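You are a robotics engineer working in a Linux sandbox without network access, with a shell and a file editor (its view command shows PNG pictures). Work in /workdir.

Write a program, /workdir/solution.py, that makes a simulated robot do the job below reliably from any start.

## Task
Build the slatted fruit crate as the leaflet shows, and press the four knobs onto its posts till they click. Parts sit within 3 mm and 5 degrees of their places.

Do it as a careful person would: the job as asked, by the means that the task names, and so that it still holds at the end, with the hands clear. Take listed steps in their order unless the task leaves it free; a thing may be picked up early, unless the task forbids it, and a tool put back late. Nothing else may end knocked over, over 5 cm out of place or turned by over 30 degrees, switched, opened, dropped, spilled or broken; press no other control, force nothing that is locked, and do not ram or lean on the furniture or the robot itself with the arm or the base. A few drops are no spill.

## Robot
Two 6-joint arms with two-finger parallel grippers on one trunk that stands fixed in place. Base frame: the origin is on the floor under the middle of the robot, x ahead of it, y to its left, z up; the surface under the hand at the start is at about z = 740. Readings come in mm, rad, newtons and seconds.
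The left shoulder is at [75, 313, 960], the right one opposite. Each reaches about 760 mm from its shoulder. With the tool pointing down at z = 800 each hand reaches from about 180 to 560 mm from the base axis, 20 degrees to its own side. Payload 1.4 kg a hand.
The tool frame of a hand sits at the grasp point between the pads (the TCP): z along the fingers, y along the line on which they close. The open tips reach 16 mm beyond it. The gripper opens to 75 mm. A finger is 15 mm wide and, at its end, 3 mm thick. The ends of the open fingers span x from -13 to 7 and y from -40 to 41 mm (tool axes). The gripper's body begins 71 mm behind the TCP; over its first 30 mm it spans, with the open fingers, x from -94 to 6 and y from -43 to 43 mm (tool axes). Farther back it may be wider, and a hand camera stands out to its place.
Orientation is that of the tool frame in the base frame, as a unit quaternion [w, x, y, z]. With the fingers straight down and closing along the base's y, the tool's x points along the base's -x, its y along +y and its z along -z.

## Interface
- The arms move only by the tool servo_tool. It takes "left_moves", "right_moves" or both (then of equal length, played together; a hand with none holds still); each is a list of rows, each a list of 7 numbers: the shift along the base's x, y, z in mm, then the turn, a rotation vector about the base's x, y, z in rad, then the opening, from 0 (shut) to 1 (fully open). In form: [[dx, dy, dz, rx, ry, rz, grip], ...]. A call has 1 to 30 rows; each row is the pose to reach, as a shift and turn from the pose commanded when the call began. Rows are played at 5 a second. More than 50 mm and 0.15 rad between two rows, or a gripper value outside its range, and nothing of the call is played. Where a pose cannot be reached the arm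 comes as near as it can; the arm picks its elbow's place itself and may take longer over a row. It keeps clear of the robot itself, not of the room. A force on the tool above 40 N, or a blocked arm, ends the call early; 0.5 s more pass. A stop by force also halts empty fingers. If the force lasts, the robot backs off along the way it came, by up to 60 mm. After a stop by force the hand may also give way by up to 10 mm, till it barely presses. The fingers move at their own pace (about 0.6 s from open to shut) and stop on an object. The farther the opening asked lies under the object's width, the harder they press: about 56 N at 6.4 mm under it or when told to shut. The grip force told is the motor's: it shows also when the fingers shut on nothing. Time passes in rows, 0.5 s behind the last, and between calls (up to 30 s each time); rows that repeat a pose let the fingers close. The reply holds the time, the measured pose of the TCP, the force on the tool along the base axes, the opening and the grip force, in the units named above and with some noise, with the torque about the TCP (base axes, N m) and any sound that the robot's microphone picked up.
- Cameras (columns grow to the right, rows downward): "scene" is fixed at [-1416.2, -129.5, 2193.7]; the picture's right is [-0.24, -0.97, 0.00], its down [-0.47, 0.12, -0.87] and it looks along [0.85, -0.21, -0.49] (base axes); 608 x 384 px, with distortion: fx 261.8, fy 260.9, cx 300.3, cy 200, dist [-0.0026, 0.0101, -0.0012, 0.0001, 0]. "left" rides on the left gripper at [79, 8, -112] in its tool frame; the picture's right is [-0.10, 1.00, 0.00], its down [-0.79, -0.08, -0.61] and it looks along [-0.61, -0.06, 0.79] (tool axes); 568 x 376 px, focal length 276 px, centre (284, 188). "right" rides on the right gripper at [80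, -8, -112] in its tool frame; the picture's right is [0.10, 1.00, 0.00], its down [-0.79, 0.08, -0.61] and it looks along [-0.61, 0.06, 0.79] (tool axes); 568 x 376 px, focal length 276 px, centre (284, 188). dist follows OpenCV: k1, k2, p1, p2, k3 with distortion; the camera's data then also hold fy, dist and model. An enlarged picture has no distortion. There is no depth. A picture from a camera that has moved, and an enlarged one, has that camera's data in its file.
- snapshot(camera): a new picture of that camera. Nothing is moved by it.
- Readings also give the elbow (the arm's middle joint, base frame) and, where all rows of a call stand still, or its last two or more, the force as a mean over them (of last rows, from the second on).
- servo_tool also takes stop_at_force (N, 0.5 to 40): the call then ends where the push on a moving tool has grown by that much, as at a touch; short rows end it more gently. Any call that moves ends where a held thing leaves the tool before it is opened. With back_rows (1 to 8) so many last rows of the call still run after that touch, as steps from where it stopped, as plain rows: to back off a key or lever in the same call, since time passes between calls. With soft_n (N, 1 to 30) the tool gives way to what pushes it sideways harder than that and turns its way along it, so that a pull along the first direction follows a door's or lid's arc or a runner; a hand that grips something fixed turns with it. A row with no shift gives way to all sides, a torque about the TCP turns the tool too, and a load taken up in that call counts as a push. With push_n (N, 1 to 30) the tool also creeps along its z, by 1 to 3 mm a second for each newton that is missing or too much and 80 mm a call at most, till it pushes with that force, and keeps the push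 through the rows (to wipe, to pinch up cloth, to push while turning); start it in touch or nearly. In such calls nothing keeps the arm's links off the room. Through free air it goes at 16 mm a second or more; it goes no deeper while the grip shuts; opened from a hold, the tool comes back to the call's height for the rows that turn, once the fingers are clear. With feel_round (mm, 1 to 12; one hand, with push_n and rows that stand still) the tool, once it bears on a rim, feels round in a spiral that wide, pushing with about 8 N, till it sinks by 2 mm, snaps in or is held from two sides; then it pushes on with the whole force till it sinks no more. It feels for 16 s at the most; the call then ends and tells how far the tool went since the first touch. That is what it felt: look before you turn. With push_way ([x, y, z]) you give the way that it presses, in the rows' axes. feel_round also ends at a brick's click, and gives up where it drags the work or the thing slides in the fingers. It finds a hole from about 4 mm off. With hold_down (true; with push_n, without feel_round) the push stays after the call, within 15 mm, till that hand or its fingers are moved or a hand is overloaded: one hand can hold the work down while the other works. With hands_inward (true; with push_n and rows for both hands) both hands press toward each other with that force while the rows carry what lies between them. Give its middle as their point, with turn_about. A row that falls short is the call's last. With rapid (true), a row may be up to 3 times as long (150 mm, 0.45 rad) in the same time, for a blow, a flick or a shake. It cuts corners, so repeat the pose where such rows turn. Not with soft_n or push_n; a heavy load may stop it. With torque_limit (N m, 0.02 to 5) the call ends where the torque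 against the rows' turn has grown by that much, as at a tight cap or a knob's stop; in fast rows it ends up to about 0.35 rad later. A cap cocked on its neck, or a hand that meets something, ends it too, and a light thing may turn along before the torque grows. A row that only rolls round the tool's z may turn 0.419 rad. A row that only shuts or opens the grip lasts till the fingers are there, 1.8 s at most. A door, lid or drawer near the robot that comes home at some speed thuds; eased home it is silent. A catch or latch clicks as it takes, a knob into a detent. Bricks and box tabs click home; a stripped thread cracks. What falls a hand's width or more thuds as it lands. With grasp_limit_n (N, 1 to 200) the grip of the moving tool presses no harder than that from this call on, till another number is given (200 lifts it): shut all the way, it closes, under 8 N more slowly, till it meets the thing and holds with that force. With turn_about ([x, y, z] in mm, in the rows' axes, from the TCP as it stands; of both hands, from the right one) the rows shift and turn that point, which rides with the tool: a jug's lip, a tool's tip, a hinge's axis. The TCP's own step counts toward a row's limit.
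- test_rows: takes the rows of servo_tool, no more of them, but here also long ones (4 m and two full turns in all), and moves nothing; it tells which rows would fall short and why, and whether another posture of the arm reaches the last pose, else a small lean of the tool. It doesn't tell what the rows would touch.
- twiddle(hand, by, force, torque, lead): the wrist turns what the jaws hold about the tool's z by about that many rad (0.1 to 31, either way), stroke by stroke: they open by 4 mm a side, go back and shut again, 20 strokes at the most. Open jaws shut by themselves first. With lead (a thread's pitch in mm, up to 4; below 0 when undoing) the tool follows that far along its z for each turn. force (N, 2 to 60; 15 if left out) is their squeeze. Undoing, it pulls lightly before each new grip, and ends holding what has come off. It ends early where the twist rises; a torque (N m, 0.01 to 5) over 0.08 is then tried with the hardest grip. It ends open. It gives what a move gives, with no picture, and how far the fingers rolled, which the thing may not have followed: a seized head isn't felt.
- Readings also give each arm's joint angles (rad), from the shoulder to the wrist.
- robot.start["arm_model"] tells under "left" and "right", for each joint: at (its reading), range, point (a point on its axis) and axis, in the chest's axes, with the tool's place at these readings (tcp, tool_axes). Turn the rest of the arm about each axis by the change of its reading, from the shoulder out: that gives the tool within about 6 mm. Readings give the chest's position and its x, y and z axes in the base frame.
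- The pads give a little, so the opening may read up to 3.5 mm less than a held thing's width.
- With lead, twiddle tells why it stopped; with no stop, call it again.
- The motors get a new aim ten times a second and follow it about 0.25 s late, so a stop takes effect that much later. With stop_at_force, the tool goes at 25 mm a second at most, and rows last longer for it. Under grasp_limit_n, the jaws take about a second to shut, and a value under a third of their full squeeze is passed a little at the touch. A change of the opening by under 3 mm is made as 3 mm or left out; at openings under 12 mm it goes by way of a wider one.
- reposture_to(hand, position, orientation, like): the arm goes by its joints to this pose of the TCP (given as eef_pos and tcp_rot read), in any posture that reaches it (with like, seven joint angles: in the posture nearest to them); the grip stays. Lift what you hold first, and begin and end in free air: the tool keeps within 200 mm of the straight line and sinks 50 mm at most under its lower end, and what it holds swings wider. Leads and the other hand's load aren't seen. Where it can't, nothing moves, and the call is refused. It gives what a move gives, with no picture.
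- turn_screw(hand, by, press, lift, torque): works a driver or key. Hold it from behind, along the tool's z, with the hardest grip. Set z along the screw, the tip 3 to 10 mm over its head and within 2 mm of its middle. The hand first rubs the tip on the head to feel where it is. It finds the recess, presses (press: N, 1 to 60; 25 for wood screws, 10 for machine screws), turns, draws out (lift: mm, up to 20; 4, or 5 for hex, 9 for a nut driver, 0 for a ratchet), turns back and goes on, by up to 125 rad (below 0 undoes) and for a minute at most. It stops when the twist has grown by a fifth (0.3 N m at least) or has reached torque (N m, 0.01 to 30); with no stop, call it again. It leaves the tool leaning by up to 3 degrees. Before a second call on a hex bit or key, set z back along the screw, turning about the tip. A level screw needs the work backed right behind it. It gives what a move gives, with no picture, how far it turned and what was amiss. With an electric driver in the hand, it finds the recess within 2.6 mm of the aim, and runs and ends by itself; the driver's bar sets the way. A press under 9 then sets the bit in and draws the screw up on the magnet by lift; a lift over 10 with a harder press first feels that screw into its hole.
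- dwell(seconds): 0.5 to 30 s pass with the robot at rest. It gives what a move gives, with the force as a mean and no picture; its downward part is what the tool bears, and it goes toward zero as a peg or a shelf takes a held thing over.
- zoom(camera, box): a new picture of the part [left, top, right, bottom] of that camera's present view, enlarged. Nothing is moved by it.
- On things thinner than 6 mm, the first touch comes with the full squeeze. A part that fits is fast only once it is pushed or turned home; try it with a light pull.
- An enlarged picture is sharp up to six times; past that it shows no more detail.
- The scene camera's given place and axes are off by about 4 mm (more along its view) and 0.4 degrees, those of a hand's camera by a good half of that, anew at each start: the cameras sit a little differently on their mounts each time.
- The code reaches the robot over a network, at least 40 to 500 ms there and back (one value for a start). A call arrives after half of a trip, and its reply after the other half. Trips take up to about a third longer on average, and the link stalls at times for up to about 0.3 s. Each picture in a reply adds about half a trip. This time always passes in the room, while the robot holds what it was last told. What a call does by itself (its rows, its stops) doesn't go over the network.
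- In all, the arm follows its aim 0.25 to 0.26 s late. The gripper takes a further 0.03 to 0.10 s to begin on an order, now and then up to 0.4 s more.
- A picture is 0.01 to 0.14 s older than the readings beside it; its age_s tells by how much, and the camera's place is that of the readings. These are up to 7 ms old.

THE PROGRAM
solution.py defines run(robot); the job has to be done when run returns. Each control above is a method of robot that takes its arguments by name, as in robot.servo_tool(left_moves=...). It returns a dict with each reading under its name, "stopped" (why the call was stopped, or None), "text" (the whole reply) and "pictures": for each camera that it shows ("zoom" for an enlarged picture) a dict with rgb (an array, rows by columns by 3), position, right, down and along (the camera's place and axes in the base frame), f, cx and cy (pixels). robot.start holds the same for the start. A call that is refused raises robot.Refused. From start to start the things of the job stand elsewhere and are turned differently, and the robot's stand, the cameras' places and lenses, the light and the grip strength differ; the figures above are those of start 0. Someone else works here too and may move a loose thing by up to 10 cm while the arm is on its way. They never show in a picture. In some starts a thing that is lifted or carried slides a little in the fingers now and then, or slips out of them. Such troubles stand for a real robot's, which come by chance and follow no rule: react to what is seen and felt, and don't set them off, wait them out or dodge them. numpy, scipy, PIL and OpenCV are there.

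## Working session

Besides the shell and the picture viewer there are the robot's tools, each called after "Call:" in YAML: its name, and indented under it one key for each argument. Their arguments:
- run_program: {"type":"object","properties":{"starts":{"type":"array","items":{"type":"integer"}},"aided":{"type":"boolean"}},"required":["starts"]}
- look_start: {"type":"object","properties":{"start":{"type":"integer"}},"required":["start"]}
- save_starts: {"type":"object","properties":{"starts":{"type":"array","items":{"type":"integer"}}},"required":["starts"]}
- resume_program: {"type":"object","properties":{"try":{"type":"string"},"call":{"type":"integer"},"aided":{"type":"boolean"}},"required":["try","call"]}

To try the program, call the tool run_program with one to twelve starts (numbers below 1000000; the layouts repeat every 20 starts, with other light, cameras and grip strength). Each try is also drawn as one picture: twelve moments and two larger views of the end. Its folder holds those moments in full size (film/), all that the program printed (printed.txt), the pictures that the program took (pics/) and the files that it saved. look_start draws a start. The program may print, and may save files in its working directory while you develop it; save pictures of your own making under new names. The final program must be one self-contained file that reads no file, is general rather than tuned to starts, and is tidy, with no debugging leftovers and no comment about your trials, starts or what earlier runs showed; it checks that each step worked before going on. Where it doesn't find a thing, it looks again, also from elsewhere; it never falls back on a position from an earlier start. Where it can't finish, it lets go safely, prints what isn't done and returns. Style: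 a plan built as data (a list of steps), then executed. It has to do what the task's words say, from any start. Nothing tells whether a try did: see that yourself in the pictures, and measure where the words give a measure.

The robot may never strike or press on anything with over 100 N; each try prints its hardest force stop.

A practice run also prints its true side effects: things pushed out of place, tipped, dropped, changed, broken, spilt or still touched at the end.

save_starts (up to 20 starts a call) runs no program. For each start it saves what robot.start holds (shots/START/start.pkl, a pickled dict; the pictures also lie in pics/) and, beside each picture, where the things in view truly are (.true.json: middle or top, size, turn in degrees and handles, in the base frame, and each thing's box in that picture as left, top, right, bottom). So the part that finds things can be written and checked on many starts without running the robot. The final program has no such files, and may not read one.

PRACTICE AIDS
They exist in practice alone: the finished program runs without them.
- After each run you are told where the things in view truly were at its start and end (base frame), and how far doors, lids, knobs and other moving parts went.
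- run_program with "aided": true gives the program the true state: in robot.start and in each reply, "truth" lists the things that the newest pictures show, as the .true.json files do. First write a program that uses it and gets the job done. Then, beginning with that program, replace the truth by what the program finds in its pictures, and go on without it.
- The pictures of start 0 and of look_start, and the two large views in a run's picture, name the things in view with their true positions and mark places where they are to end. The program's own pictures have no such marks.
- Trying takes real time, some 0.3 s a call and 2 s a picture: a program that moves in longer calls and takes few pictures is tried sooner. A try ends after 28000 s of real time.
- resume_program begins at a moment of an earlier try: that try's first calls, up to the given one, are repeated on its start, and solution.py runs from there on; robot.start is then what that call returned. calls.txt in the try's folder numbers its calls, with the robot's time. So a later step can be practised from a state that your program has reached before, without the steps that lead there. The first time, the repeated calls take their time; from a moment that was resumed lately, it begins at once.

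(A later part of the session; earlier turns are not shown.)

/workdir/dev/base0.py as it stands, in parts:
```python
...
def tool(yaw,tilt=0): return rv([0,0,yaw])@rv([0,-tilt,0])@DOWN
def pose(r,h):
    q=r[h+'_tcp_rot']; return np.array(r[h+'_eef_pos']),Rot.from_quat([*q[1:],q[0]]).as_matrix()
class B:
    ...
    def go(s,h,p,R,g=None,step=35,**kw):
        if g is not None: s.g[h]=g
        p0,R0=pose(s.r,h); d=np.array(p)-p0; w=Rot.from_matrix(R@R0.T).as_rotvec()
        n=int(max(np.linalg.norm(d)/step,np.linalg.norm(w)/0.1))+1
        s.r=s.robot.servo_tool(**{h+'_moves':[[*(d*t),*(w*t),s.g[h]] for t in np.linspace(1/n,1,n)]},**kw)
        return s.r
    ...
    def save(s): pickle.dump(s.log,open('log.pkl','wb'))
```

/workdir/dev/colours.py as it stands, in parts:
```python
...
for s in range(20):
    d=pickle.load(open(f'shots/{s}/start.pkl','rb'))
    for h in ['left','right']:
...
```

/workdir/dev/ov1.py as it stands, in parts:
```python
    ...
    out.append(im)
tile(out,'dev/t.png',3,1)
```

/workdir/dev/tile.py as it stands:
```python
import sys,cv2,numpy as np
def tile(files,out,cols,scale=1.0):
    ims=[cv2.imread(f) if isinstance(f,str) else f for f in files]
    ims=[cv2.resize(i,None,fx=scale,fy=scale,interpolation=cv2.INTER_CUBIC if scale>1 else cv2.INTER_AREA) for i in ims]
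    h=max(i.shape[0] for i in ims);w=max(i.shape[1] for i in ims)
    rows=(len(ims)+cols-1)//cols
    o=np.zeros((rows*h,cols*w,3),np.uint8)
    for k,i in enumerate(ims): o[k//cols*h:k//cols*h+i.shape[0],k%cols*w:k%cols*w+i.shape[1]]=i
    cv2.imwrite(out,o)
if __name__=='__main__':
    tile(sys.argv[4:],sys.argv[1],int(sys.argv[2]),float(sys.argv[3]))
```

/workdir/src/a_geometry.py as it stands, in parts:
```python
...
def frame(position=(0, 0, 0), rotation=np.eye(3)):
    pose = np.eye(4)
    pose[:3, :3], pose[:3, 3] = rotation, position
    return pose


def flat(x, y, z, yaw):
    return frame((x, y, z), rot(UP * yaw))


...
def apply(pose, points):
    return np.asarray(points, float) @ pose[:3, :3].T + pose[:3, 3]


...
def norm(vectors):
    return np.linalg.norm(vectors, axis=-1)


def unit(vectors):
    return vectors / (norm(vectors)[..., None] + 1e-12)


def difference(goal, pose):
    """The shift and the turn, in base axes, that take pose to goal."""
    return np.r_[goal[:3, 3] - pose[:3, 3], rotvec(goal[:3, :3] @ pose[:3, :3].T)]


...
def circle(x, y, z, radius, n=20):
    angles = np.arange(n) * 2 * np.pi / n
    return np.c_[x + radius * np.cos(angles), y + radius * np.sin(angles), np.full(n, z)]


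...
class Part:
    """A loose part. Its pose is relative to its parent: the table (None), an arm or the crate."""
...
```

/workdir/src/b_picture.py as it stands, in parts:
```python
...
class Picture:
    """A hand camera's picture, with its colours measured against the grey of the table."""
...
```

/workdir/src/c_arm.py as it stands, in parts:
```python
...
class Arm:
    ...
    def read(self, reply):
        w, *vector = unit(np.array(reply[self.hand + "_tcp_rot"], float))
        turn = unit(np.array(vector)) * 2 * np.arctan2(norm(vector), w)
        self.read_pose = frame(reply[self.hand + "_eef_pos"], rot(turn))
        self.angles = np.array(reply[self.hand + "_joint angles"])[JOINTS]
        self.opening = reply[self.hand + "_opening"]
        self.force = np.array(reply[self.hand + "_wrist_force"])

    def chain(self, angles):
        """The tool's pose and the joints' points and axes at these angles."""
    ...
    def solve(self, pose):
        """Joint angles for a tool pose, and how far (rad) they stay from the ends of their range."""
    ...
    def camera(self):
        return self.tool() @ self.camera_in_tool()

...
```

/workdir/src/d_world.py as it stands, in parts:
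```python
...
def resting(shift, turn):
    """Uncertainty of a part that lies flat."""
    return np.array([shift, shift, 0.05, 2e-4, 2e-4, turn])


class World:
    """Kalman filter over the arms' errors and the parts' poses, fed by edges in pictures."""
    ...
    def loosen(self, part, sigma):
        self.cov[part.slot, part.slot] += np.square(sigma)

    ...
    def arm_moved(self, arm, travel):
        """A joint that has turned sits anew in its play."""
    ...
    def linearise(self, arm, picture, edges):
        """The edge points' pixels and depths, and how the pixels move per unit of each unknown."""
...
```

```bash
cd /workdir; cat > dev/lib.py <<'E'
import glob,pickle,json,sys,time
sys.path.insert(0,'/workdir/dev')
from tile import tile
for f in sorted(glob.glob('/workdir/src/[a-y]_*.py')): exec(compile(open(f).read(),f,'exec'))
np.set_printoptions(precision=2,suppress=True,linewidth=220)
def truth_parts(s):
    th={}
    for c in ['scene','left','right']:
        for t in json.load(open(f'/workdir/shots/{s%20}/pics/000_{c}.true.json'))['things']: th[(t['name'],tuple(t['centre']))]=t
    out=[]
    for t in th.values():
        n=t['name']; c=t['centre']; y=np.radians(t['yaw'])
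        if 'crate' in n: p=Part('crate',WOOD,flat(c[0],c[1],740,y))
        elif 'knob' in n: p=Part('knob',BROWN,flat(*c,0))
        else: p=Part(n.split()[0],{'plain':WOOD,'red':RED,'green':GREEN}[n.split()[1]],flat(*c,y))
        out.append(p)
    return out
def draw_trace(rgb,trace,s=2):
    im=cv2.resize(np.ascontiguousarray(rgb[:,:,::-1]),None,fx=s,fy=s,interpolation=cv2.INTER_CUBIC)
    if trace is None: return im
    e,px,res,q,good=trace
    for p,g,qq in zip(px,good,q):
        cv2.circle(im,(int(p[0]*s*4-2),int(p[1]*s*4-2)),3,(0,255,255) if g else (255,0,255) if qq>0.3 else (255,100,0),-1,cv2.LINE_AA,2)
    return im
E
cat > dev/fit1.py <<'E'
exec(open('/workdir/dev/lib.py').read())
s=int(sys.argv[1]); log=pickle.load(open(f'runs/007_start{s}/log.pkl','rb'))
start=log[0]['start']; arms=[Arm(h,start) for h in HANDS]; W=World(arms)
for p in truth_parts(s): W.add(p,resting(0.4,0.006 if p.kind!='knob' else 1e-3))
out=[];ims=[]
for i,e in enumerate(log[1:]):
    arm=arms[HANDS.index(e['h'])]
    for a in arms:
        old=a.angles; a.read(e['r'])
        if a is arm: W.arm_moved(a,a.angles-old)
    pic=Picture(e['pic'])
    arm.read_pose=pic.read_pose@inv(arm.mount)
    before=arm.camera(); t=time.time(); sup=W.fit(arm,pic); t=time.time()-t
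    d=difference(arm.camera(),before); d2=difference(arm.camera(),pic.read_pose)
    tot=sum(v[0] for v in sup.values()); g=sum(v[0]*v[1] for v in sup.values())/tot
    print(i,e['h'][0],'%.1fs'%t,'sup %.2f'%g,'innov',d[:3].round(1),np.degrees(d[3:]).round(1),'err',d2[:3].round(1),np.degrees(d2[3:]).round(1),e.get('cmd','')) if len(sys.argv)>2 else 0
    out.append(dict(h=e['h'],q=arm.angles,read=pic.read_pose,cam=arm.camera(),sup=g,cmd=e.get('cmd'),goal=e.get('goal'),tool=arm.read_pose,force=arm.force))
    if i in (0,5,38,45): ims.append(draw_trace(e['pic']['rgb'],W.trace,1.6))
pickle.dump(out,open(f'dev/cams{s}.pkl','wb'))
tile(ims,'dev/t.png',2)
for a in arms: print(a.errors[STAND],np.degrees(a.errors[ZERO]),np.degrees(a.errors[SAG]),a.errors[MOUNT][:3],np.degrees(a.errors[MOUNT][3:]))
E
python3 dev/fit1.py 1 v | cut -c1-170 | head -54
```

```text
0 l 0.3s sup 0.94 innov [ 5.8  8.6 -6.9] [-0.1 -1.2 -3.1] err [ 5.8  8.6 -6.9] [-0.1 -1.2 -3.1] 
1 l 0.3s sup 0.93 innov [ 0.6 -2.2 -0.5] [-0.2 -0.2 -0.5] err [ 7.5  5.1 -7.6] [-0.7 -1.4 -3.2] 
2 l 0.2s sup 0.89 innov [ 0.7 -0.5 -0.8] [ 0.5  0.  -0.4] err [ 7.1  4.6 -7.2] [-0.1 -0.8 -3.4] 
3 l 0.2s sup 0.94 innov [-0.6  0.8 -1.3] [-0.3 -0.2 -0.1] err [ 4.8  7.3 -8.4] [-0.9 -1.1 -3.1] 
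4 l 0.2s sup 0.92 innov [-1.   3.  -0.7] [ 0.4 -0.1 -0.2] err [-0.2  9.5 -5.6] [ 0.3  0.1 -3.2] 
5 l 0.2s sup 0.92 innov [-0.7  0.2 -0.9] [ 0.2 -0.  -0.1] err [-1.6  8.7 -6.8] [-0.8 -0.3 -3.2] 
6 l 0.2s sup 0.94 innov [0.1 0.8 0.9] [-0.1 -0.1 -0.1] err [ 2.5  9.3 -5.8] [-0.  -0.7 -3.3] 
7 l 0.2s sup 0.85 innov [-1.  -2.1  0.3] [ 0.6 -0.1 -0.1] err [ 7.6  0.2 -7.4] [-0.2 -0.8 -3.3] 
8 l 0.3s sup 0.86 innov [ 0.1  0.7 -1.4] [ 0.  -0.1  0.1] err [ 0.3  9.5 -7.6] [-0.6 -0.5 -3.1] 
9 l 0.2s sup 0.82 innov [ 0.2 -1.3 -0.2] [ 0. -0. -0.] err [-0.7  7.6 -7.1] [-0.5 -0.6 -3.2] 
10 l 0.3s sup 0.90 innov [0.  0.6 0.2] [ 0.2 -0.   0.1] err [ 7.6  5.1 -7. ] [-0.2 -1.  -3.1] 
11 l 0.1s sup 0.98 innov [-0.9  1.7  0.7] [-0.8 -0.5 -0.1] err [ 0.9 11.8 -5.5] [ 0.2 -1.3 -3.2] 
12 l 0.2s sup 0.97 innov [0.  0.9 0.9] [-0.6 -0.2 -0.2] err [-1.8 10.3 -5.2] [-0.4 -0.7 -3.3] 
13 l 0.2s sup 0.98 innov [-0.1  1.4  0.9] [-0.4 -0.1 -0.1] err [-3.5 10.9 -4.6] [-0.5 -0.4 -3.2] 
14 l 0.2s sup 0.91 innov [ 0.5 -0.1 -0.5] [ 0.4 -0.1  0. ] err [ 6.1  5.8 -8.4] [-0.7 -0.4 -3.1] 
15 l 0.1s sup 0.91 innov [-0.  0.  0.] [0. 0. 0.] err [ 6.1  5.9 -8.4] [-0.7 -0.4 -3.1] [1, 0, 0, 0, 0, 0]
16 l 0.2s sup 0.91 innov [-0.1 -0.5 -0.3] [ 0.  0. -0.] err [ 6.   5.4 -8.6] [-0.7 -0.4 -3.1] [1, 0, 0, 0, 0, 0]
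17 l 0.2s sup 0.91 innov [-0.1 -0.   0. ] [ 0.   0.  -0.1] err [ 5.8  5.4 -8.5] [-0.7 -0.4 -3.1] [1, 0, 0, 0, 0, 0]
18 l 0.2s sup 0.92 innov [ 0.  -0.1 -0.1] [0. 0. 0.] err [ 5.9  5.4 -8.7] [-0.7 -0.4 -3.1] [-1, 0, 0, 0, 0, 0]
19 l 0.2s sup 0.91 innov [ 0.2  0.2 -0.3] [0.  0.  0.1] err [ 6.   5.6 -8.9] [-0.7 -0.3 -3.1] [-2, 0, 0, 0, 0, 0]
20 l 0.2s sup 0.91 innov [-0.2 -0.6 -0. ] [-0.   0.  -0.2] err [ 5.8  5.1 -8.8] [-0.7 -0.3 -3.2] [0, 2, 0, 0, 0, 0]
21 l 0.2s sup 0.91 innov [-0.1 -0.3 -0.1] [ 0.  0. -0.] err [ 5.7  4.8 -8.8] [-0.7 -0.3 -3.2] [0, 1, 0, 0, 0, 0]
22 l 0.2s sup 0.92 innov [0.2 0.6 0.4] [ 0.  -0.1  0.1] err [ 6.   5.4 -8.4] [-0.7 -0.4 -3.1] [0, -1, 0, 0, 0, 0]
23 l 0.2s sup 0.91 innov [0.5 1.1 0.1] [ 0.  -0.   0.1] err [ 6.4  6.6 -8.3] [-0.7 -0.4 -3. ] [0, -2, 0, 0, 0, 0]
24 l 0.2s sup 0.91 innov [ 0.1 -0.2 -0.2] [-0. -0.  0.] err [ 6.6  6.4 -8.6] [-0.7 -0.4 -3. ] [0, 0, 2, 0, 0, 0]
25 l 0.2s sup 0.91 innov [-0.2 -0.   0.1] [ 0.  0. -0.] err [ 6.3  6.4 -8.5] [-0.7 -0.3 -3. ] [0, 0, -2, 0, 0, 0]
26 l 0.2s sup 0.91 innov [-0.5 -1.5 -0.1] [ 0.  -0.  -0.3] err [ 5.8  4.9 -8.6] [-0.7 -0.4 -3.2] [0, 0, 0, 0, 0, 0.01]
27 l 0.3s sup 0.91 innov [-0.1  0.3  0.5] [-0.1  0.   0.1] err [ 5.7  5.3 -8.1] [-0.7 -0.3 -3.2] [0, 0, 0, 0, 0, 0.01]
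28 l 0.3s sup 0.91 innov [ 0.1 -0.3 -0.4] [-0.  0. -0.] err [ 5.8  5.2 -8.5] [-0.8 -0.3 -3.2] [0, 0, 0, 0, 0, 0.01]
29 l 0.2s sup 0.91 innov [ 0.2  0.3 -0. ] [ 0.  -0.   0.1] err [ 6.   5.5 -8.5] [-0.7 -0.3 -3.1] [0, 0, 0, 0, 0, -0.01]
30 l 0.2s sup 0.91 innov [0.  0.1 0.2] [ 0.  -0.   0.1] err [ 6.1  5.6 -8.3] [-0.7 -0.4 -3.1] [0, 0, 0, 0, 0, -0.01]
31 l 0.2s sup 0.91 innov [ 0.1  0.3 -0.1] [0.  0.  0.1] err [ 6.3  5.8 -8.3] [-0.7 -0.3 -3. ] [0, 0, 0, 0, 0, -0.02]
32 l 0.3s sup 0.91 innov [-0.4 -1.1  0. ] [ 0.1 -0.  -0.2] err [ 5.8  4.7 -8.3] [-0.8 -0.4 -3.2] [0, 0, 0, 0, 0.02, 0]
33 l 0.2s sup 0.91 innov [ 0.5  0.6 -0.6] [0.1 0.1 0. ] err [ 6.2  5.5 -8.8] [-0.7 -0.3 -3.2] [0, 0, 0, 0, -0.02, 0]
34 l 0.2s sup 0.91 innov [0.4 0.7 0.1] [0.  0.  0.2] err [ 6.7  6.2 -8.3] [-0.7 -0.3 -3. ] [0, 0, 0, 0, -0.02, 0]
35 l 0.3s sup 0.91 innov [0.1 0.4 0.3] [ 0. -0.  0.] err [ 6.7  6.5 -7.9] [-0.7 -0.2 -3. ] [0, 0, 0, 0.02, 0, 0]
36 l 0.2s sup 0.90 innov [-0.4 -1.3 -0.2] [ 0.1 -0.  -0.2] err [ 6.2  5.1 -8.2] [-0.6 -0.3 -3.2] [0, 0, 0, -0.02, 0, 0]
37 l 0.2s sup 0.90 innov [-0.1 -0.4 -0.1] [ 0.2 -0.  -0.1] err [ 6.   4.7 -8.4] [-0.6 -0.3 -3.3] [0, 0, 0, -0.02, 0, 0]
38 r 0.2s sup 0.92 innov [-2.2 -2.2 -1. ] [ 0.6 -1.9 -1.4] err [-2.2 -2.2 -1. ] [ 0.6 -1.9 -1.4] 
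39 r 0.2s sup 0.91 innov [-0.1  0.2  0.4] [ 0.2 -0.1 -0.2] err [-3.  -2.9 -0.2] [ 0.4 -1.8 -1.4] 
40 r 0.2s sup 0.87 innov [-1.5  3.1 -0.1] [-0.4 -0.3  0.2] err [-2.6  0.4 -1.3] [ 1.2 -1.4 -1.2] 
41 r 0.2s sup 0.99 innov [-1.5 -2.8 -1.6] [ 0.3 -0.2  0. ] err [-3.3 -3.7 -1.8] [ 0.4 -2.1 -1.5] 
42 r 0.3s sup 0.87 innov [-1.4 -0.6 -0.5] [-0.2 -0.2  0.1] err [-3.1 -0.6 -1.4] [ 1.2 -1.5 -1.4] 
43 r 0.3s sup 0.88 innov [ 0.1 -0.2  0.7] [-0.1 -0.1 -0.1] err [-2.2 -1.9 -1.5] [ 1.  -1.7 -1.4] 
44 r 0.3s sup 0.84 innov [-1.3  0.8  0.9] [-0.4 -0.1 -0. ] err [-2.6 -0.9 -0.5] [ 1.2 -1.2 -1.2] 
45 r 0.2s sup 0.89 innov [0.2 0.3 0.7] [0.1 0.1 0.1] err [-1.6 -0.5  0.1] [ 1.  -1.9 -1.2] 
46 r 0.3s sup 0.90 innov [-0.1 -0.2  0.1] [ 0.1 -0.2  0.1] err [-2.2 -1.9 -1.5] [ 0.9 -1.9 -1.2] 
47 r 0.2s sup 0.89 innov [-0.1 -0.4 -0.1] [ 0.2 -0.2  0.1] err [-2.6 -2.  -1.3] [ 0.7 -2.1 -1.2] 
48 r 0.3s sup 0.83 innov [-0.1  0.6 -0.7] [-0.1 -0.   0.1] err [-2.4 -0.6 -0.9] [ 1.3 -1.5 -1.2] 
49 r 0.2s sup 0.85 innov [ 0.4 -0.6 -0.6] [ 0.  -0.1 -0. ] err [-2.3 -1.3 -1.8] [ 0.8 -1.9 -1.5] 
50 r 0.3s sup 0.88 innov [-0.3 -0.1 -0.2] [ 0.1 -0.  -0. ] err [-2.2 -2.4 -1. ] [ 1.1 -1.7 -1.1] 
51 r 0.3s sup 0.86 innov [-1.2  0.8  0.6] [-0.3 -0.   0.1] err [-3.2  0.3  0.1] [ 1.6 -1.1 -1. ] 
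52 r 0.3s sup 0.88 innov [-0.3  1.5 -1.3] [-0.4 -0.2  0. ] err [-2.9  0.3 -2. ] [ 1.1 -1.4 -1.4] 
53 r 0.3s sup 0.89 innov [-0.4  0.5 -0.3] [-0.1  0.1  0.1] err [-3.2  0.7 -2.1] [ 1.  -1.3 -1.3] [1, 0, 0, 0, 0, 0]
```

View /workdir/dev/t.png

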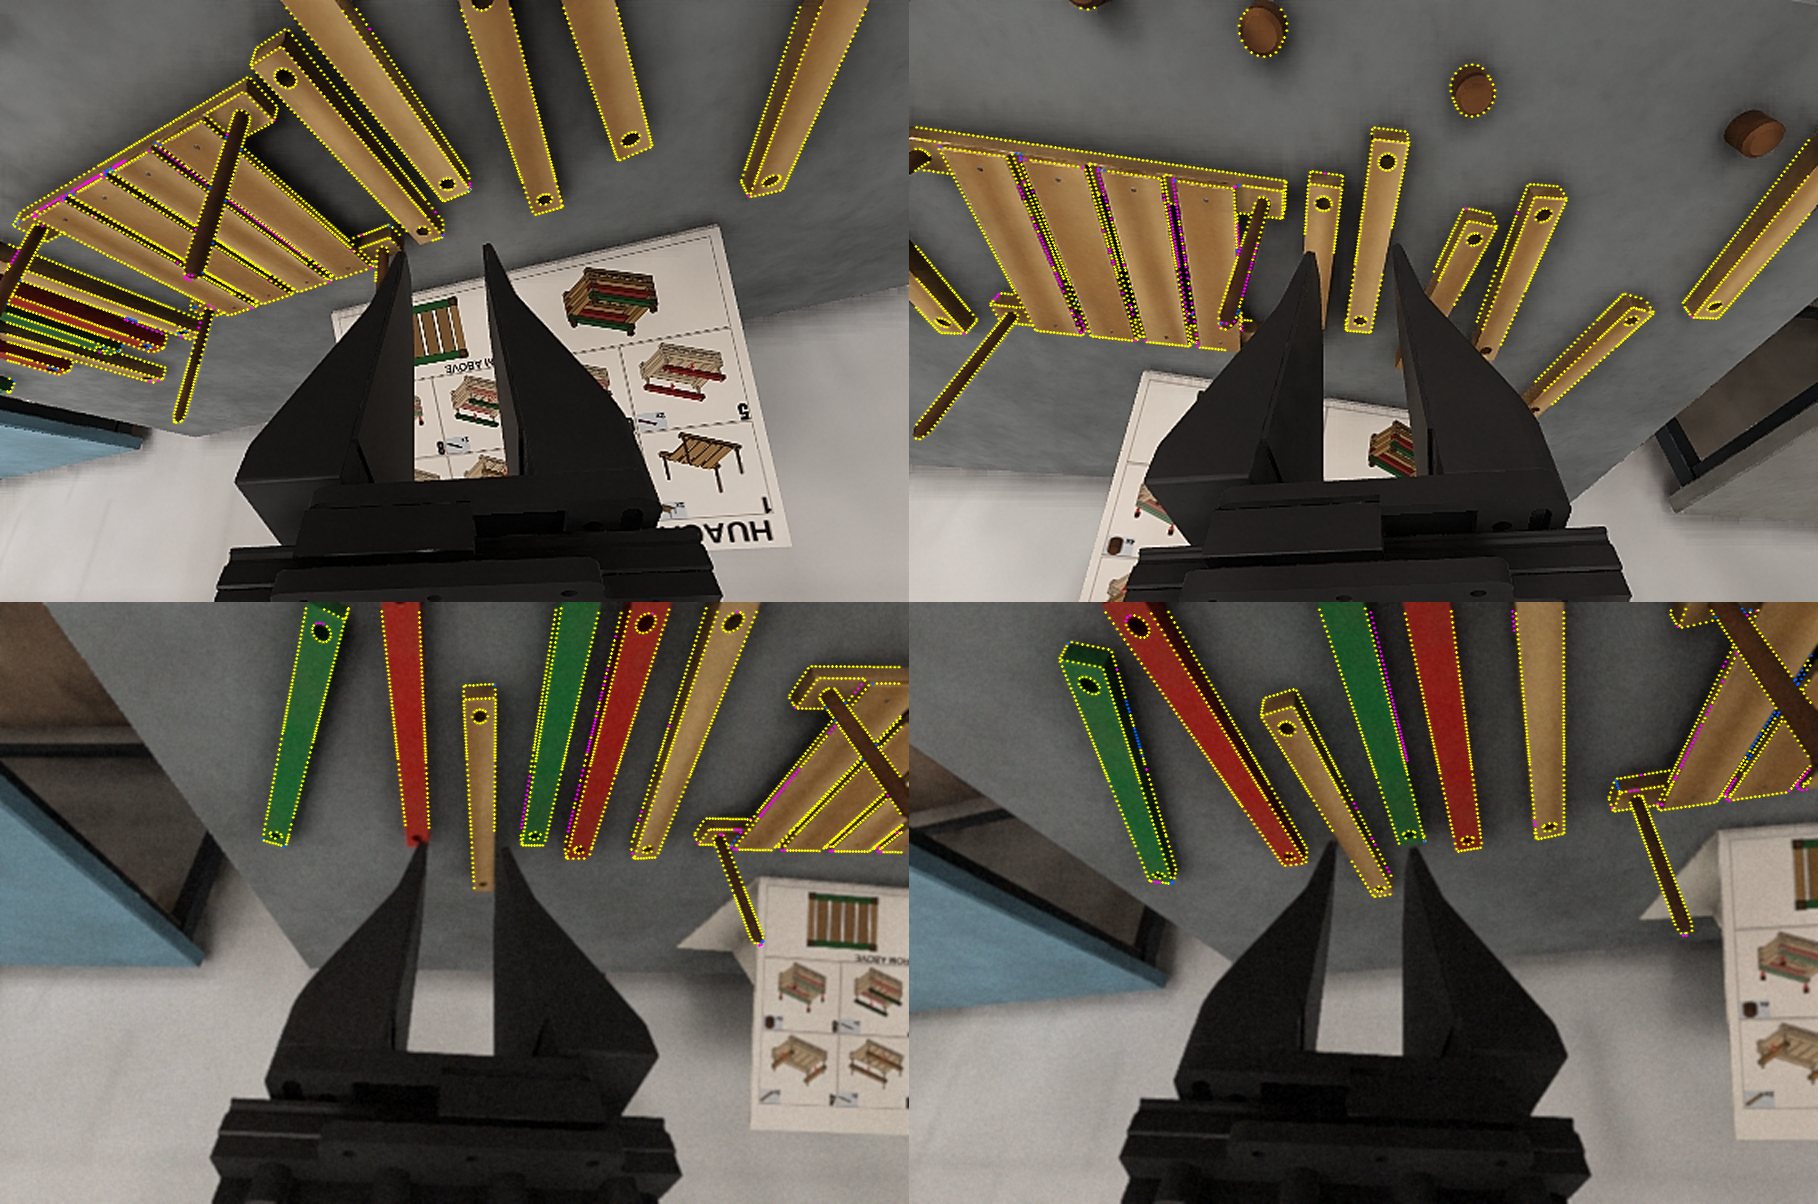

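```bash
cd /workdir; for s in 4 6; do python3 dev/fit1.py $s; done; cat > dev/motion1.py <<'E'
exec(open('/workdir/dev/lib.py').read())
for s in (1,4,6):
    o=pickle.load(open(f'dev/cams{s}.pkl','rb')); start=pickle.load(open(f'runs/007_start{s}/log.pkl','rb'))[0]['start']
    for h in HANDS:
        A=Arm(h,start); oo=[e for e in o if e['h']==h]
        g=np.array([difference(e['tool'],frame(*e['goal'])) for e in oo if e['goal']]); print(s,h,'minsup %.2f'%min(e['sup'] for e in oo),'read-goal rms',np.sqrt((g**2).mean(0))*[1,1,1,57,57,57], 'fk',np.abs([difference(A.chain(e['q'])[0],e['tool']) for e in oo]).max(0)*[1,1,1,57,57,57])
        if (s,h) in ((4,'left'),(6,'right')):
          for a,b in zip(oo,oo[1:]):
            if b['cmd']:
                t=lambda e:e['cam']@inv(A.mount)
                print('  ',np.array(b['cmd'])*[1,1,1,57.3,57.3,57.3],difference(b['tool'],a['tool'])*[1,1,1,57,57,57],difference(t(b),t(a))*[1,1,1,57,57,57],b['force'])
E
python3 dev/motion1.py | sed 's/  */ /g'
```

```text
[-5.27  0.51 -1.31] [ 0.38 -0.93  0.39 -1.54  0.96  3.76] [ 0.    0.13  0.03  0.01  0.01 -0.  ] [0.63 0.33 0.77] [ 0.02 -0.01 -0.05]
[-1.47  0.04 -1.08] [-0.2   0.03 -0.13 -0.01 -0.28 -0.55] [ 0.    0.11 -0.02  0.01 -0.01  0.  ] [ 1.39 -1.33 -0.98] [-0.03 -0.04  0.01]
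[-1.85  0.15 -1.96] [-0.41 -0.29 -0.07 -0.03 -1.13 -0.64] [ 0.    0.08 -0.02  0.01  0.01  0.  ] [ 3.1   2.44 -1.52] [ 0.1  -0.04 -0.02]
[-2.   -1.68  0.04] [-0.23  0.04 -0.25 -0.43 -0.73  2.79] [ 0.    0.13 -0.07  0.02 -0.01  0.  ] [-0.72  1.59  1.67] [-0.01 -0.01  0.02]
1 left minsup 0.82 read-goal rms [1.18 1.38 0.96 0.22 0.25 0.29] fk [0.69 0.81 0.74 0.13 0.13 0.13]
1 right minsup 0.83 read-goal rms [1.75 1.13 1.16 0.35 0.25 0.33] fk [0.89 0.72 0.63 0.07 0.16 0.2 ]
4 left minsup 0.86 read-goal rms [2.57 0.96 2.19 0.25 0.22 0.28] fk [0.7 0.72 0.56 0.16 0.13 0.21]
 [1. 0. 0. 0. 0. 0.] [ 1.81 0.72 1.18 -0.01 -0.05 0.02] [ 1.46 -0.48 1.39 -0. -0.06 -0.14] [-4.3 1.4 -0.8]
 [1. 0. 0. 0. 0. 0.] [ 1.27 -0.31 0.44 0.04 0.02 0.01] [ 1.29 -0.25 0.4 0.03 0.04 0.01] [-3.5 1.2 -1.3]
 [1. 0. 0. 0. 0. 0.] [ 1.29 -0.29 0.19 0.01 0. -0.01] [ 1.26 -0.04 0.18 0.02 0.02 0. ] [-3.6 1.5 -1.8]
 [-1. 0. 0. 0. 0. 0.] [-0.82 1.16 -0.51 0.09 0.17 0. ] [-0.9 0.91 -1.04 0.12 0.2 0.02] [ 2.3 -1.9 1. ]
 [-2. 0. 0. 0. 0. 0.] [-2.83 0.25 -0.92 0.06 0.13 -0.11] [-2.25 1.27 -0.75 0.07 0.14 -0.01] [ 3.3 -2.4 0.5]
 [0. 2. 0. 0. 0. 0.] [-0.69 2.21 0.26 0.03 0.01 0.04] [-1.09 1.47 0.47 0.03 0.02 -0.07] [ 3.5 -2.4 1.1]
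 [0. 1. 0. 0. 0. 0.] [ 0.26 1.52 1.08 -0.02 -0.12 0.05] [ 0.17 1.24 1.16 -0.06 -0.14 0.03] [-5.4 3. -1.9]
 [ 0. -1. 0. 0. 0. 0.] [-0.11 -0.28 0.13 -0.01 -0.02 -0.05] [-0.03 -0.07 0.06 0.01 -0. 0. ] [0.3 0.6 0.1]
 [ 0. -2. 0. 0. 0. 0.] [-0.38 -1.7 -0.32 -0.04 -0.04 -0.17] [ 0.36 -0.19 -0.16 -0.04 -0.05 0.01] [-0.6 1. 0.7]
 [0. 0. 2. 0. 0. 0.] [ 1.21 -0.76 2.4 -0.08 -0.17 -0.01] [ 1.31 -0.67 2.43 -0.09 -0.16 0. ] [-0.2 0.5 -0.6]
 [ 0. 0. -2. 0. 0. 0.] [-0.44 -0.02 -1.11 0.05 0.12 -0.02] [-0.4 0.15 -1.05 0.05 0.11 0.01] [0.2 0.1 1.3]
 [0. 0. 0. 0. 0. 0.57] [-0.26 -0.2 -0.49 -0.01 -0.01 0.38] [-0.27 -0.29 -0.23 -0.05 -0. 0.4 ] [-0.5 0.9 0. ]
 [0. 0. 0. 0. 0. 0.57] [-0.13 -0.62 -0.01 -0.04 0.04 0.63] [-0.11 -0.51 0.1 -0.08 0.05 0.64] [-1.5 1.1 -0.3]
 [0. 0. 0. 0. 0. 0.57] [-0.41 0.54 -0.72 -0. 0.09 0.55] [-0.62 -0.03 -1. -0. 0.11 0.43] [ 1.3 -0.6 1.2]
 [ 0. 0. 0. 0. 0. -0.57] [-0. -0. -0. 0. 0. -0.] [-0. -0.02 0.03 0. 0.01 0. ] [1.3 0. 0.5]
 [ 0. 0. 0. 0. 0. -0.57] [ 0.98 -0.06 0.51 -0.02 -0.07 -0.54] [ 0.9 -0.01 0.59 0.01 -0.08 -0.48] [-3. 1.8 -1.1]
 [ 0. 0. 0. 0. 0. -1.15] [-0.07 0.56 -0.58 0.12 -0.02 -1.17] [ 0.08 0.87 -0.68 0.17 -0.01 -1.1 ] [ 1.1 -0.1 0.9]
 [0. 0. 0. 0. 1.15 0. ] [-0.18 -0.56 0.08 0.03 0.83 0.07] [-0.49 -0.83 0.26 0.03 0.8 -0.05] [-3.2 1.4 -1.4]
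 [ 0. 0. 0. 0. -1.15 0. ] [-1.29 -0.24 -0.92 -0.11 -0.52 -0.18] [-0.73 0.27 -1.28 -0.13 -0.45 -0.11] [ 2.8 -2. 0.7]
 [ 0. 0. 0. 0. -1.15 0. ] [ 0.09 -0.51 -0.38 -0.27 -1.33 -0.16] [-0.05 -0.55 -0.21 -0.32 -1.33 -0.15] [-1.8 0.7 -0.6]
 [0. 0. 0. 1.15 0. 0. ] [ 1.59 -0.2 1.44 0.78 -0.02 -0.16] [ 1.23 -0.58 1.49 0.76 -0.01 -0.16] [-3.1 2.2 -0.7]
 [ 0. 0. 0. -1.15 0. 0. ] [-0.04 0.58 -1.01 -0.51 0.04 0.15] [-0.75 -0.73 -1.07 -0.4 0.04 -0.1 ] [ 2.6 -2.4 1.1]
 [ 0. 0. 0. -1.15 0. 0. ] [-1.13 0.09 0.45 -1.01 0.26 0.16] [-1.04 0.17 0.41 -0.98 0.26 0.12] [ 3.7 -2.1 0.5]
4 right minsup 0.82 read-goal rms [1.79 1.38 1.34 0.31 0.2 0.31] fk [0.49 0.72 0.83 0.13 0.17 0.11]
6 left minsup 0.79 read-goal rms [0.62 0.73 0.88 0.29 0.21 0.35] fk [0.73 0.81 0.77 0.08 0.12 0.23]
6 right minsup 0.84 read-goal rms [0.96 0.62 0.56 0.22 0.22 0.35] fk [1.23 0.62 0.79 0.1 0.16 0.26]
 [1. 0. 0. 0. 0. 0.] [ 1.82 0.58 -0.22 0.01 -0.05 -0.03] [ 1.72 0.87 -0.35 0.01 -0.03 0.01] [-4.1 -1.9 -1.8]
 [1. 0. 0. 0. 0. 0.] [ 1.14 0.83 -0.05 0. -0.03 0.02] [ 1.08 0.57 0.36 0.02 -0.03 0. ] [-2.9 -2. -0.3]
 [1. 0. 0. 0. 0. 0.] [ 0.68 -0.61 -0.22 0. 0.02 -0.01] [ 0.71 -0.16 -0.73 -0.03 0.02 0.06] [-2.6 -1. -1.5]
 [-1. 0. 0. 0. 0. 0.] [-0.34 0.49 0.11 0. -0.01 0.07] [-0.03 0.02 0.02 -0. -0. 0. ] [-0.7 -0.7 0. ]
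 [-2. 0. 0. 0. 0. 0.] [-2.38 -0.58 -1.3 -0.17 0.27 0.1 ] [-2.17 -1.12 -1.23 -0.16 0.3 -0.02] [3.3 1.4 0.9]
 [0. 2. 0. 0. 0. 0.] [-0.47 2.35 1.09 0.11 -0.15 0.04] [ 0.11 1.39 1.23 0.11 -0.16 -0.06] [-1. -1.1 0.1]
 [0. 1. 0. 0. 0. 0.] [ 0.34 0.6 0.25 0.05 -0.08 0.01] [ 0.26 0.69 0.41 0.06 -0.07 0.03] [-3.6 -1.7 0.1]
 [ 0. -1. 0. 0. 0. 0.] [-0.09 -0.66 -0.64 -0.04 0.08 -0.07] [-0.4 -0.24 -0.68 -0.04 0.09 -0. ] [2.1 1. 1.7]
 [ 0. -2. 0. 0. 0. 0.] [-0.32 -1.71 -0.44 -0.09 0.12 -0.12] [-0.96 -0.51 -0.89 -0.09 0.16 0.03] [3.2 0.8 1. ]
 [0. 0. 2. 0. 0. 0.] [ 0.3 -0.22 1.07 0.02 -0.04 -0.05] [ 0.03 0.01 1.25 0.01 -0.02 0. ] [ 0.5 -0.1 -0.9]
 [ 0. 0. -2. 0. 0. 0.] [-0.9 0.01 -0.97 -0.02 0.04 0.04] [-0.61 -0.27 -0.73 -0.01 0. -0. ] [2.3 1.6 1.3]
 [0. 0. 0. 0. 0. 0.57] [0. 0. 0. 0. 0. 0.] [ 0.01 -0. 0.01 -0. 0. 0. ] [3.8 2.3 1.3]
 [0. 0. 0. 0. 0. 0.57] [ 0.41 0.19 1. 0.16 -0.19 1.06] [ 0.44 -0.06 1.25 0.19 -0.22 1.01] [-2.6 -2.5 -1.3]
 [0. 0. 0. 0. 0. 0.57] [-0.12 -0.23 0.01 -0.01 -0.01 0.38] [ 0.01 -0.23 -0.08 -0.03 -0.05 0.34] [-0.6 0.6 0.2]
 [ 0. 0. 0. 0. 0. -0.57] [ 0.25 -0.02 0.3 0. 0.01 -0.4 ] [ 0.03 0.22 0.12 0.03 0.06 -0.33] [-0.2 0.6 0.8]
 [ 0. 0. 0. 0. 0. -0.57] [-0.22 0.3 0.01 0.03 0.01 -0.34] [-0.13 0.2 -0.03 0.03 0.01 -0.3 ] [-0.4 0. 0.5]
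 [ 0. 0. 0. 0. 0. -1.15] [ 0.25 -0.09 -0.16 0.08 0.03 -1.01] [-0.25 0.6 -0. 0.09 0.05 -0.95] [-1.1 0.5 0. ]
 [0. 0. 0. 0. 1.15 0. ] [ 0.11 -0. -0.69 0.07 0.95 -0.4 ] [ 0.47 -0.26 -0.59 0.03 0.87 -0.41] [-3.2 -1.2 -1.7]
 [ 0. 0. 0. 0. -1.15 0. ] [-0.21 0.12 -0.59 0.05 -0.59 0.1 ] [-0. -0.63 -0.83 0.06 -0.5 -0.04] [4.1 1.2 1. ]
 [ 0. 0. 0. 0. -1.15 0. ] [-0.24 -0.32 0.03 -0.08 -0.9 0.1 ] [ 0.43 -1.1 -0.11 -0.06 -0.88 -0.04] [3.3 2.3 0. ]
 [0. 0. 0. 1.15 0. 0. ] [-0.44 0. -0.01 0.67 -0.37 -0. ] [-0.93 0.54 0.43 0.62 -0.39 0.13] [-0.8 -0.5 -0.5]
 [ 0. 0. 0. -1.15 0. 0. ] [ 0.98 0.19 0.99 -0.56 -0.14 0.07] [ 1.57 -0.42 1.11 -0.5 -0.17 -0.06] [ 0.3 0.2 -0.2]
 [ 0. 0. 0. -1.15 0. 0. ] [ 0.27 0.17 0.5 -0.93 0.08 0.1 ] [ 0.18 0.17 0.32 -0.9 0.11 0.09] [-2.7 -2. -1.1]
```

```bash
cd /workdir; cat > dev/calib.py <<'E'
exec(open('/workdir/dev/lib.py').read())
names=['bw','bpitch','blen','btop','rtop','rlen','rwid','ry','px','py','pr','ptop','ptipr','ptaper','sw','sh','sl','hr','hin','kr','kh','ktopr','kch','biasW','biasB','biasRG','biasH','biasC']
def fields(part,P):
    F=np.zeros((len(P),3,len(names))); x,y,z=P.T; I=names.index
    def put(n,m,ax,v): F[m,ax,I(n)]=(v*np.ones(len(P)))[m]
    if part.kind=='crate':
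        rad=np.c_[x-np.sign(x)*POST_X,y-np.sign(y)*POST_Y]; post=norm(rad)<6; ru=unit(rad)
        s=part.solids; bx=np.array([b.centre[0] for b in s[2:6]]); bw=np.ptp(s[2].corners[:,0]); k=np.abs(x[:,None]-bx).argmin(1)
        board=~post&(np.abs(x-bx[k])<bw/2+1e-6)&((z>RUNNER_HEIGHT+.01)|(np.abs(np.abs(x-bx[k])-bw/2)<1e-6)&(z>RUNNER_HEIGHT-.01)); run=~post&~board
        put('bw',board,0,(x-bx[k])/bw); put('bpitch',board,0,k-1.5); put('blen',board,1,y/184); put('btop',board,2,(z-RUNNER_HEIGHT)/6)
        put('rtop',board,2,1-(z-RUNNER_HEIGHT)/6);put('rtop',run,2,z/RUNNER_HEIGHT); put('rlen',run,0,x/260); put('rwid',run,1,(y-np.sign(y)*POST_Y)/24); put('ry',run,1,np.sign(y))
        put('px',post,0,np.sign(x)); put('py',post,1,np.sign(y)); zt=np.unique(s[6].corners[:,2])[1]; t=np.clip((z-zt)/(POST_TOP-zt),0,1)
        for ax in(0,1): put('pr',post,ax,ru[:,ax]*(1-t)); put('ptipr',post,ax,ru[:,ax]*t)
        put('ptop',post,2,t); put('ptaper',post&(z>zt-.01),2,1-t)
    elif part.kind=='knob':
        a=np.ones(len(P),bool); ru=unit(P[:,:2]); zt=np.unique(part.solids[0].corners[:,2])[-2]; t=np.clip((z-zt)/(12-zt),0,1)
        for ax in(0,1): put('kr',a,ax,ru[:,ax]*(1-t)); put('ktopr',a,ax,ru[:,ax]*t)
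        put('kh',a,2,t); put('kch',z>zt-.01,2,1-t)
    else:
        rad=np.c_[x-np.sign(x)*part.holes[1,0],y]; hole=norm(rad)<8; ru=unit(rad)
        put('sw',~hole,1,y/24); put('sh',hole|~hole,2,z/18+.5); put('sl',~hole,0,x/part.size[0]); put('hin',hole,0,-np.sign(x))
        for ax in(0,1): put('hr',hole,ax,ru[:,ax])
        return F,hole
    return F,np.zeros(len(P),bool)
N=len(names); Hs=np.eye(N)*0.25; bs=np.zeros(N); ims=[]
for run,s in [a.split(':') for a in sys.argv[1:]]:
    s=int(s); log=pickle.load(open(f'runs/{run}_start{s}/log.pkl','rb'))
    start=log[0]['start'] if 'start' in log[0] else pickle.load(open(f'shots/{s}/start.pkl','rb'))
    arms=[Arm(h,start) for h in HANDS]; W=World(arms)
    for p in truth_parts(s): W.add(p,resting(0.4,0.006 if p.kind!='knob' else 1e-3))
    for e in log:
        if 'start' in e or 'cmd' in e: continue
        arm=arms[HANDS.index(e['h'])]
        for a in arms:
            old=a.angles; a.read(e['r'])
            if a is arm and e['box'] is None: W.arm_moved(a,a.angles-old)
        pic=Picture(e['pic'],None if e['box'] is None else grey); grey=pic.grey
        arm.read_pose=pic.read_pose@inv(arm.mount)
        for p in W.parts: W.loosen(p,np.array([.1,.1,0,0,0,.001]))
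        cov=W.cov.copy()
        if not W.fit(arm,pic): continue
        ed,_,res,q,good=W.trace
        if e['box'] is not None: ims.append(draw_trace(e['pic']['rgb'],W.trace,1))
        px,depth,motion=W.linearise(arm,pic,ed); rows=(motion*ed.normal[:,:,None]).sum(1); G=np.zeros((len(res),N))
        cam=arm.camera()
        for k in np.unique(ed.owner):
            m=ed.owner==k; part=W.parts[k]; F,hole=fields(part,ed.point[m]); V=inv(cam)@W.pose(part); at=apply(V,ed.point[m]); M=V[:3,:3]@F
            M2=(M[:,:2]-at[:,:2,None]/at[:,2:,None]*M[:,2:])*pic.f/at[:,2:,None]; g=(M2*ed.normal[m][:,:,None]).sum(1)
            c=ed.colour[m]; ol=ed.outline[m]
            g[:,-5]=ol&(c==WOOD); g[:,-4]=ol&(c==BROWN); g[:,-3]=ol&(c>BROWN); g[:,-2]=hole; g[:,-1]=~ol&~hole
            G[m]=g
        noise=np.hypot(.35,.15*pic.f/depth); w=ed.weight*np.clip(2.5*q-.5,0,1)/noise**2/(1+(res/(2.5*noise))**2)**2
        A=np.linalg.inv(cov)*0.1+rows.T*w@rows; Bm=rows.T*w@G
        Hs+=G.T*w@G-Bm.T@np.linalg.solve(A,Bm); bs+=G.T@(w*res)-Bm.T@np.linalg.solve(A,rows.T@(w*res))
x=np.linalg.solve(Hs,bs); sd=np.sqrt(np.diag(np.linalg.inv(Hs)))
print('  '.join(f'{n} {a:+.2f}({b:.2f})' for n,a,b in zip(names,x,sd)))
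if ims: tile(ims[:24],'dev/t.png',3)
E
cat dev/base0.py > solution.py; cat >> solution.py <<'E'
def run(robot):
    b=B(robot); rng=np.random.default_rng(1)
    b.log.append(dict(start=robot.start))
    t=[x for x in robot.start['truth'] if 'crate' in x['name']] if isinstance(robot.start['truth'],list) else [x for x in robot.start['truth']['things'] if 'crate' in x['name']]
    c=np.array(t[0]['centre'])*[1,1,0]; a=np.radians(t[0]['yaw']); u=np.array([np.cos(a),np.sin(a),0]); v=np.array([-u[1],u[0],0])
    for h,s,poses in [('right',-1,[([430,-200,930],0,0),([400,-60,930],-.6,0),([400,-330,930],.7,0),([300,-200,900],0,.3)]),('left',1,[([380,-20,930],-1,.1),([330,0,880],-.9,.45),([430,60,930],-1.4,.0)])]:
        o='left' if s<0 else 'right'
        b.go(o,[250,-s*480,1000],tool(0,0.1))
        b.go(h,[300,s*200,1000],tool(0,0.2),g=0)
        for p,yaw,tilt in poses:
            b.go(h,p,tool(yaw,tilt)); b.pic(h)
            for box in ([0,0,284,188],[284,0,568,188],[0,120,284,308],[284,120,568,308]): b.pic(h,box)
            for i in(-1,1):
                for j in(-1,1):
                    P=c+i*115*u+j*80*v+[0,0,873]; cam=b.last[h]; d=P-cam['position']; z=d@cam['along']; x=276*(d@cam['right'])/z; y=276*(d@cam['down'])/z
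                    if z>0 and abs(x)<250 and -160<y<90 and abs(x)>(y+50)*.8: b.pic(h,at=P,w=110)
        b.go(h,[300,s*200,1000],tool(0,0.2),g=0)
    b.save()
E
```

```text
(no output)
```

Call:
run_program:
  starts: [2]
  aided: true

```text
start 2: the program ran to its end; ended at 48 s after 56 calls; force stops 0; side effects: none; picture: runs/008_start2/film.png
truly, at the start (base frame, mm): crate floor middle [471.0, -201.0, 809.0], turned -174.0 degrees; short plain slat middle [439.0, -42.0, 749.0], turned 173.0 degrees; short plain slat middle [505.0, 59.0, 749.0], turned -24.0 degrees; long plain slat middle [435.0, -500.0, 749.0], turned 1.0 degrees; long plain slat middle [477.0, -334.0, 749.0], turned 1.0 degrees; short plain slat middle [513.0, 140.0, 749.0], turned -2.0 degrees; short plain slat middle [511.0, 199.0, 749.0], turned -1.0 degrees; long red slat middle [397.0, -393.0, 749.0], turned -177.0 degrees; long red slat middle [481.0, -547.0, 749.0], turned -1.0 degrees; short plain slat middle [486.0, 248.0, 749.0], turned 3.0 degrees; short plain slat middle [386.0, 385.0, 749.0], turned 128.0 degrees; long green slat middle [456.0, -639.0, 749.0], turned 176.0 degrees; long green slat middle [477.0, -452.0, 749.0], turned -3.0 degrees; corner knob middle [354.0, 160.0, 752.0], turned -4.0 degrees; corner knob middle [363.0, 70.0, 752.0], turned 107.0 degrees; corner knob middle [311.0, -5.0, 752.0], turned 132.0 degrees
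truly, at the end (base frame, mm): crate floor middle [471.0, -201.0, 809.0], turned -174.0 degrees; short plain slat middle [439.0, -42.0, 749.0], turned 173.0 degrees; short plain slat middle [505.0, 59.0, 749.0], turned -24.0 degrees; long plain slat middle [435.0, -500.0, 749.0], turned 1.0 degrees; long plain slat middle [477.0, -334.0, 749.0], turned 1.0 degrees; short plain slat middle [513.0, 140.0, 749.0], turned -2.0 degrees; short plain slat middle [511.0, 199.0, 749.0], turned -1.0 degrees; long red slat middle [397.0, -393.0, 749.0], turned -177.0 degrees; long red slat middle [481.0, -547.0, 749.0], turned -1.0 degrees; short plain slat middle [486.0, 248.0, 749.0], turned 3.0 degrees; short plain slat middle [386.0, 385.0, 749.0], turned 128.0 degrees; long green slat middle [456.0, -639.0, 749.0], turned 176.0 degrees; long green slat middle [477.0, -452.0, 749.0], turned -3.0 degrees; corner knob middle [354.0, 160.0, 752.0], turned -4.0 degrees; corner knob middle [363.0, 70.0, 752.0], turned 107.0 degrees; corner knob middle [311.0, -5.0, 752.0], turned 132.0 degrees
```

```bash
cd /workdir; python3 dev/calib.py 007:1 007:4 007:6; python3 dev/calib.py 005:0 008:2
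```

```text
bw -1.77(0.04)  bpitch +0.05(0.01)  blen +0.14(0.06)  btop +0.18(0.04)  rtop -0.61(0.04)  rlen +0.04(0.08)  rwid -0.10(0.05)  ry +0.20(0.02)  px +0.21(0.03)  py +0.17(0.02)  pr +0.07(0.01)  ptop -0.35(0.09)  ptipr -0.33(0.07)  ptaper +0.85(0.24)  sw -0.04(0.02)  sh -0.46(0.02)  sl -0.10(0.06)  hr -0.15(0.04)  hin -0.08(0.03)  kr -0.03(0.03)  kh -0.45(0.55)  ktopr -0.45(0.66)  kch -0.59(0.10)  biasW +0.01(0.01)  biasB +0.03(0.01)  biasRG -0.01(0.01)  biasH +0.22(0.03)  biasC +0.07(0.01)
bw -0.49(0.03)  bpitch -0.01(0.02)  blen +0.21(0.07)  btop +0.12(0.04)  rtop -0.41(0.04)  rlen +0.05(0.09)  rwid +0.07(0.04)  ry +0.19(0.03)  px +0.04(0.04)  py +0.19(0.04)  pr +0.19(0.01)  ptop -0.33(0.07)  ptipr +0.24(0.03)  ptaper +1.33(0.28)  sw -0.02(0.02)  sh -0.32(0.02)  sl +0.01(0.08)  hr -0.08(0.02)  hin -0.09(0.04)  kr +0.07(0.02)  kh -0.41(0.27)  ktopr +0.06(0.34)  kch -0.39(0.09)  biasW -0.05(0.01)  biasB -0.09(0.02)  biasRG -0.02(0.02)  biasH +0.30(0.03)  biasC -0.01(0.01)
```

```bash
cd /workdir; python3 - <<'E'
import cv2
im=cv2.imread('dev/t.png'); print(im.shape); cv2.imwrite('dev/t.png',im[376*4:376*7])
E
```

```text
(3008, 1704, 3)
```

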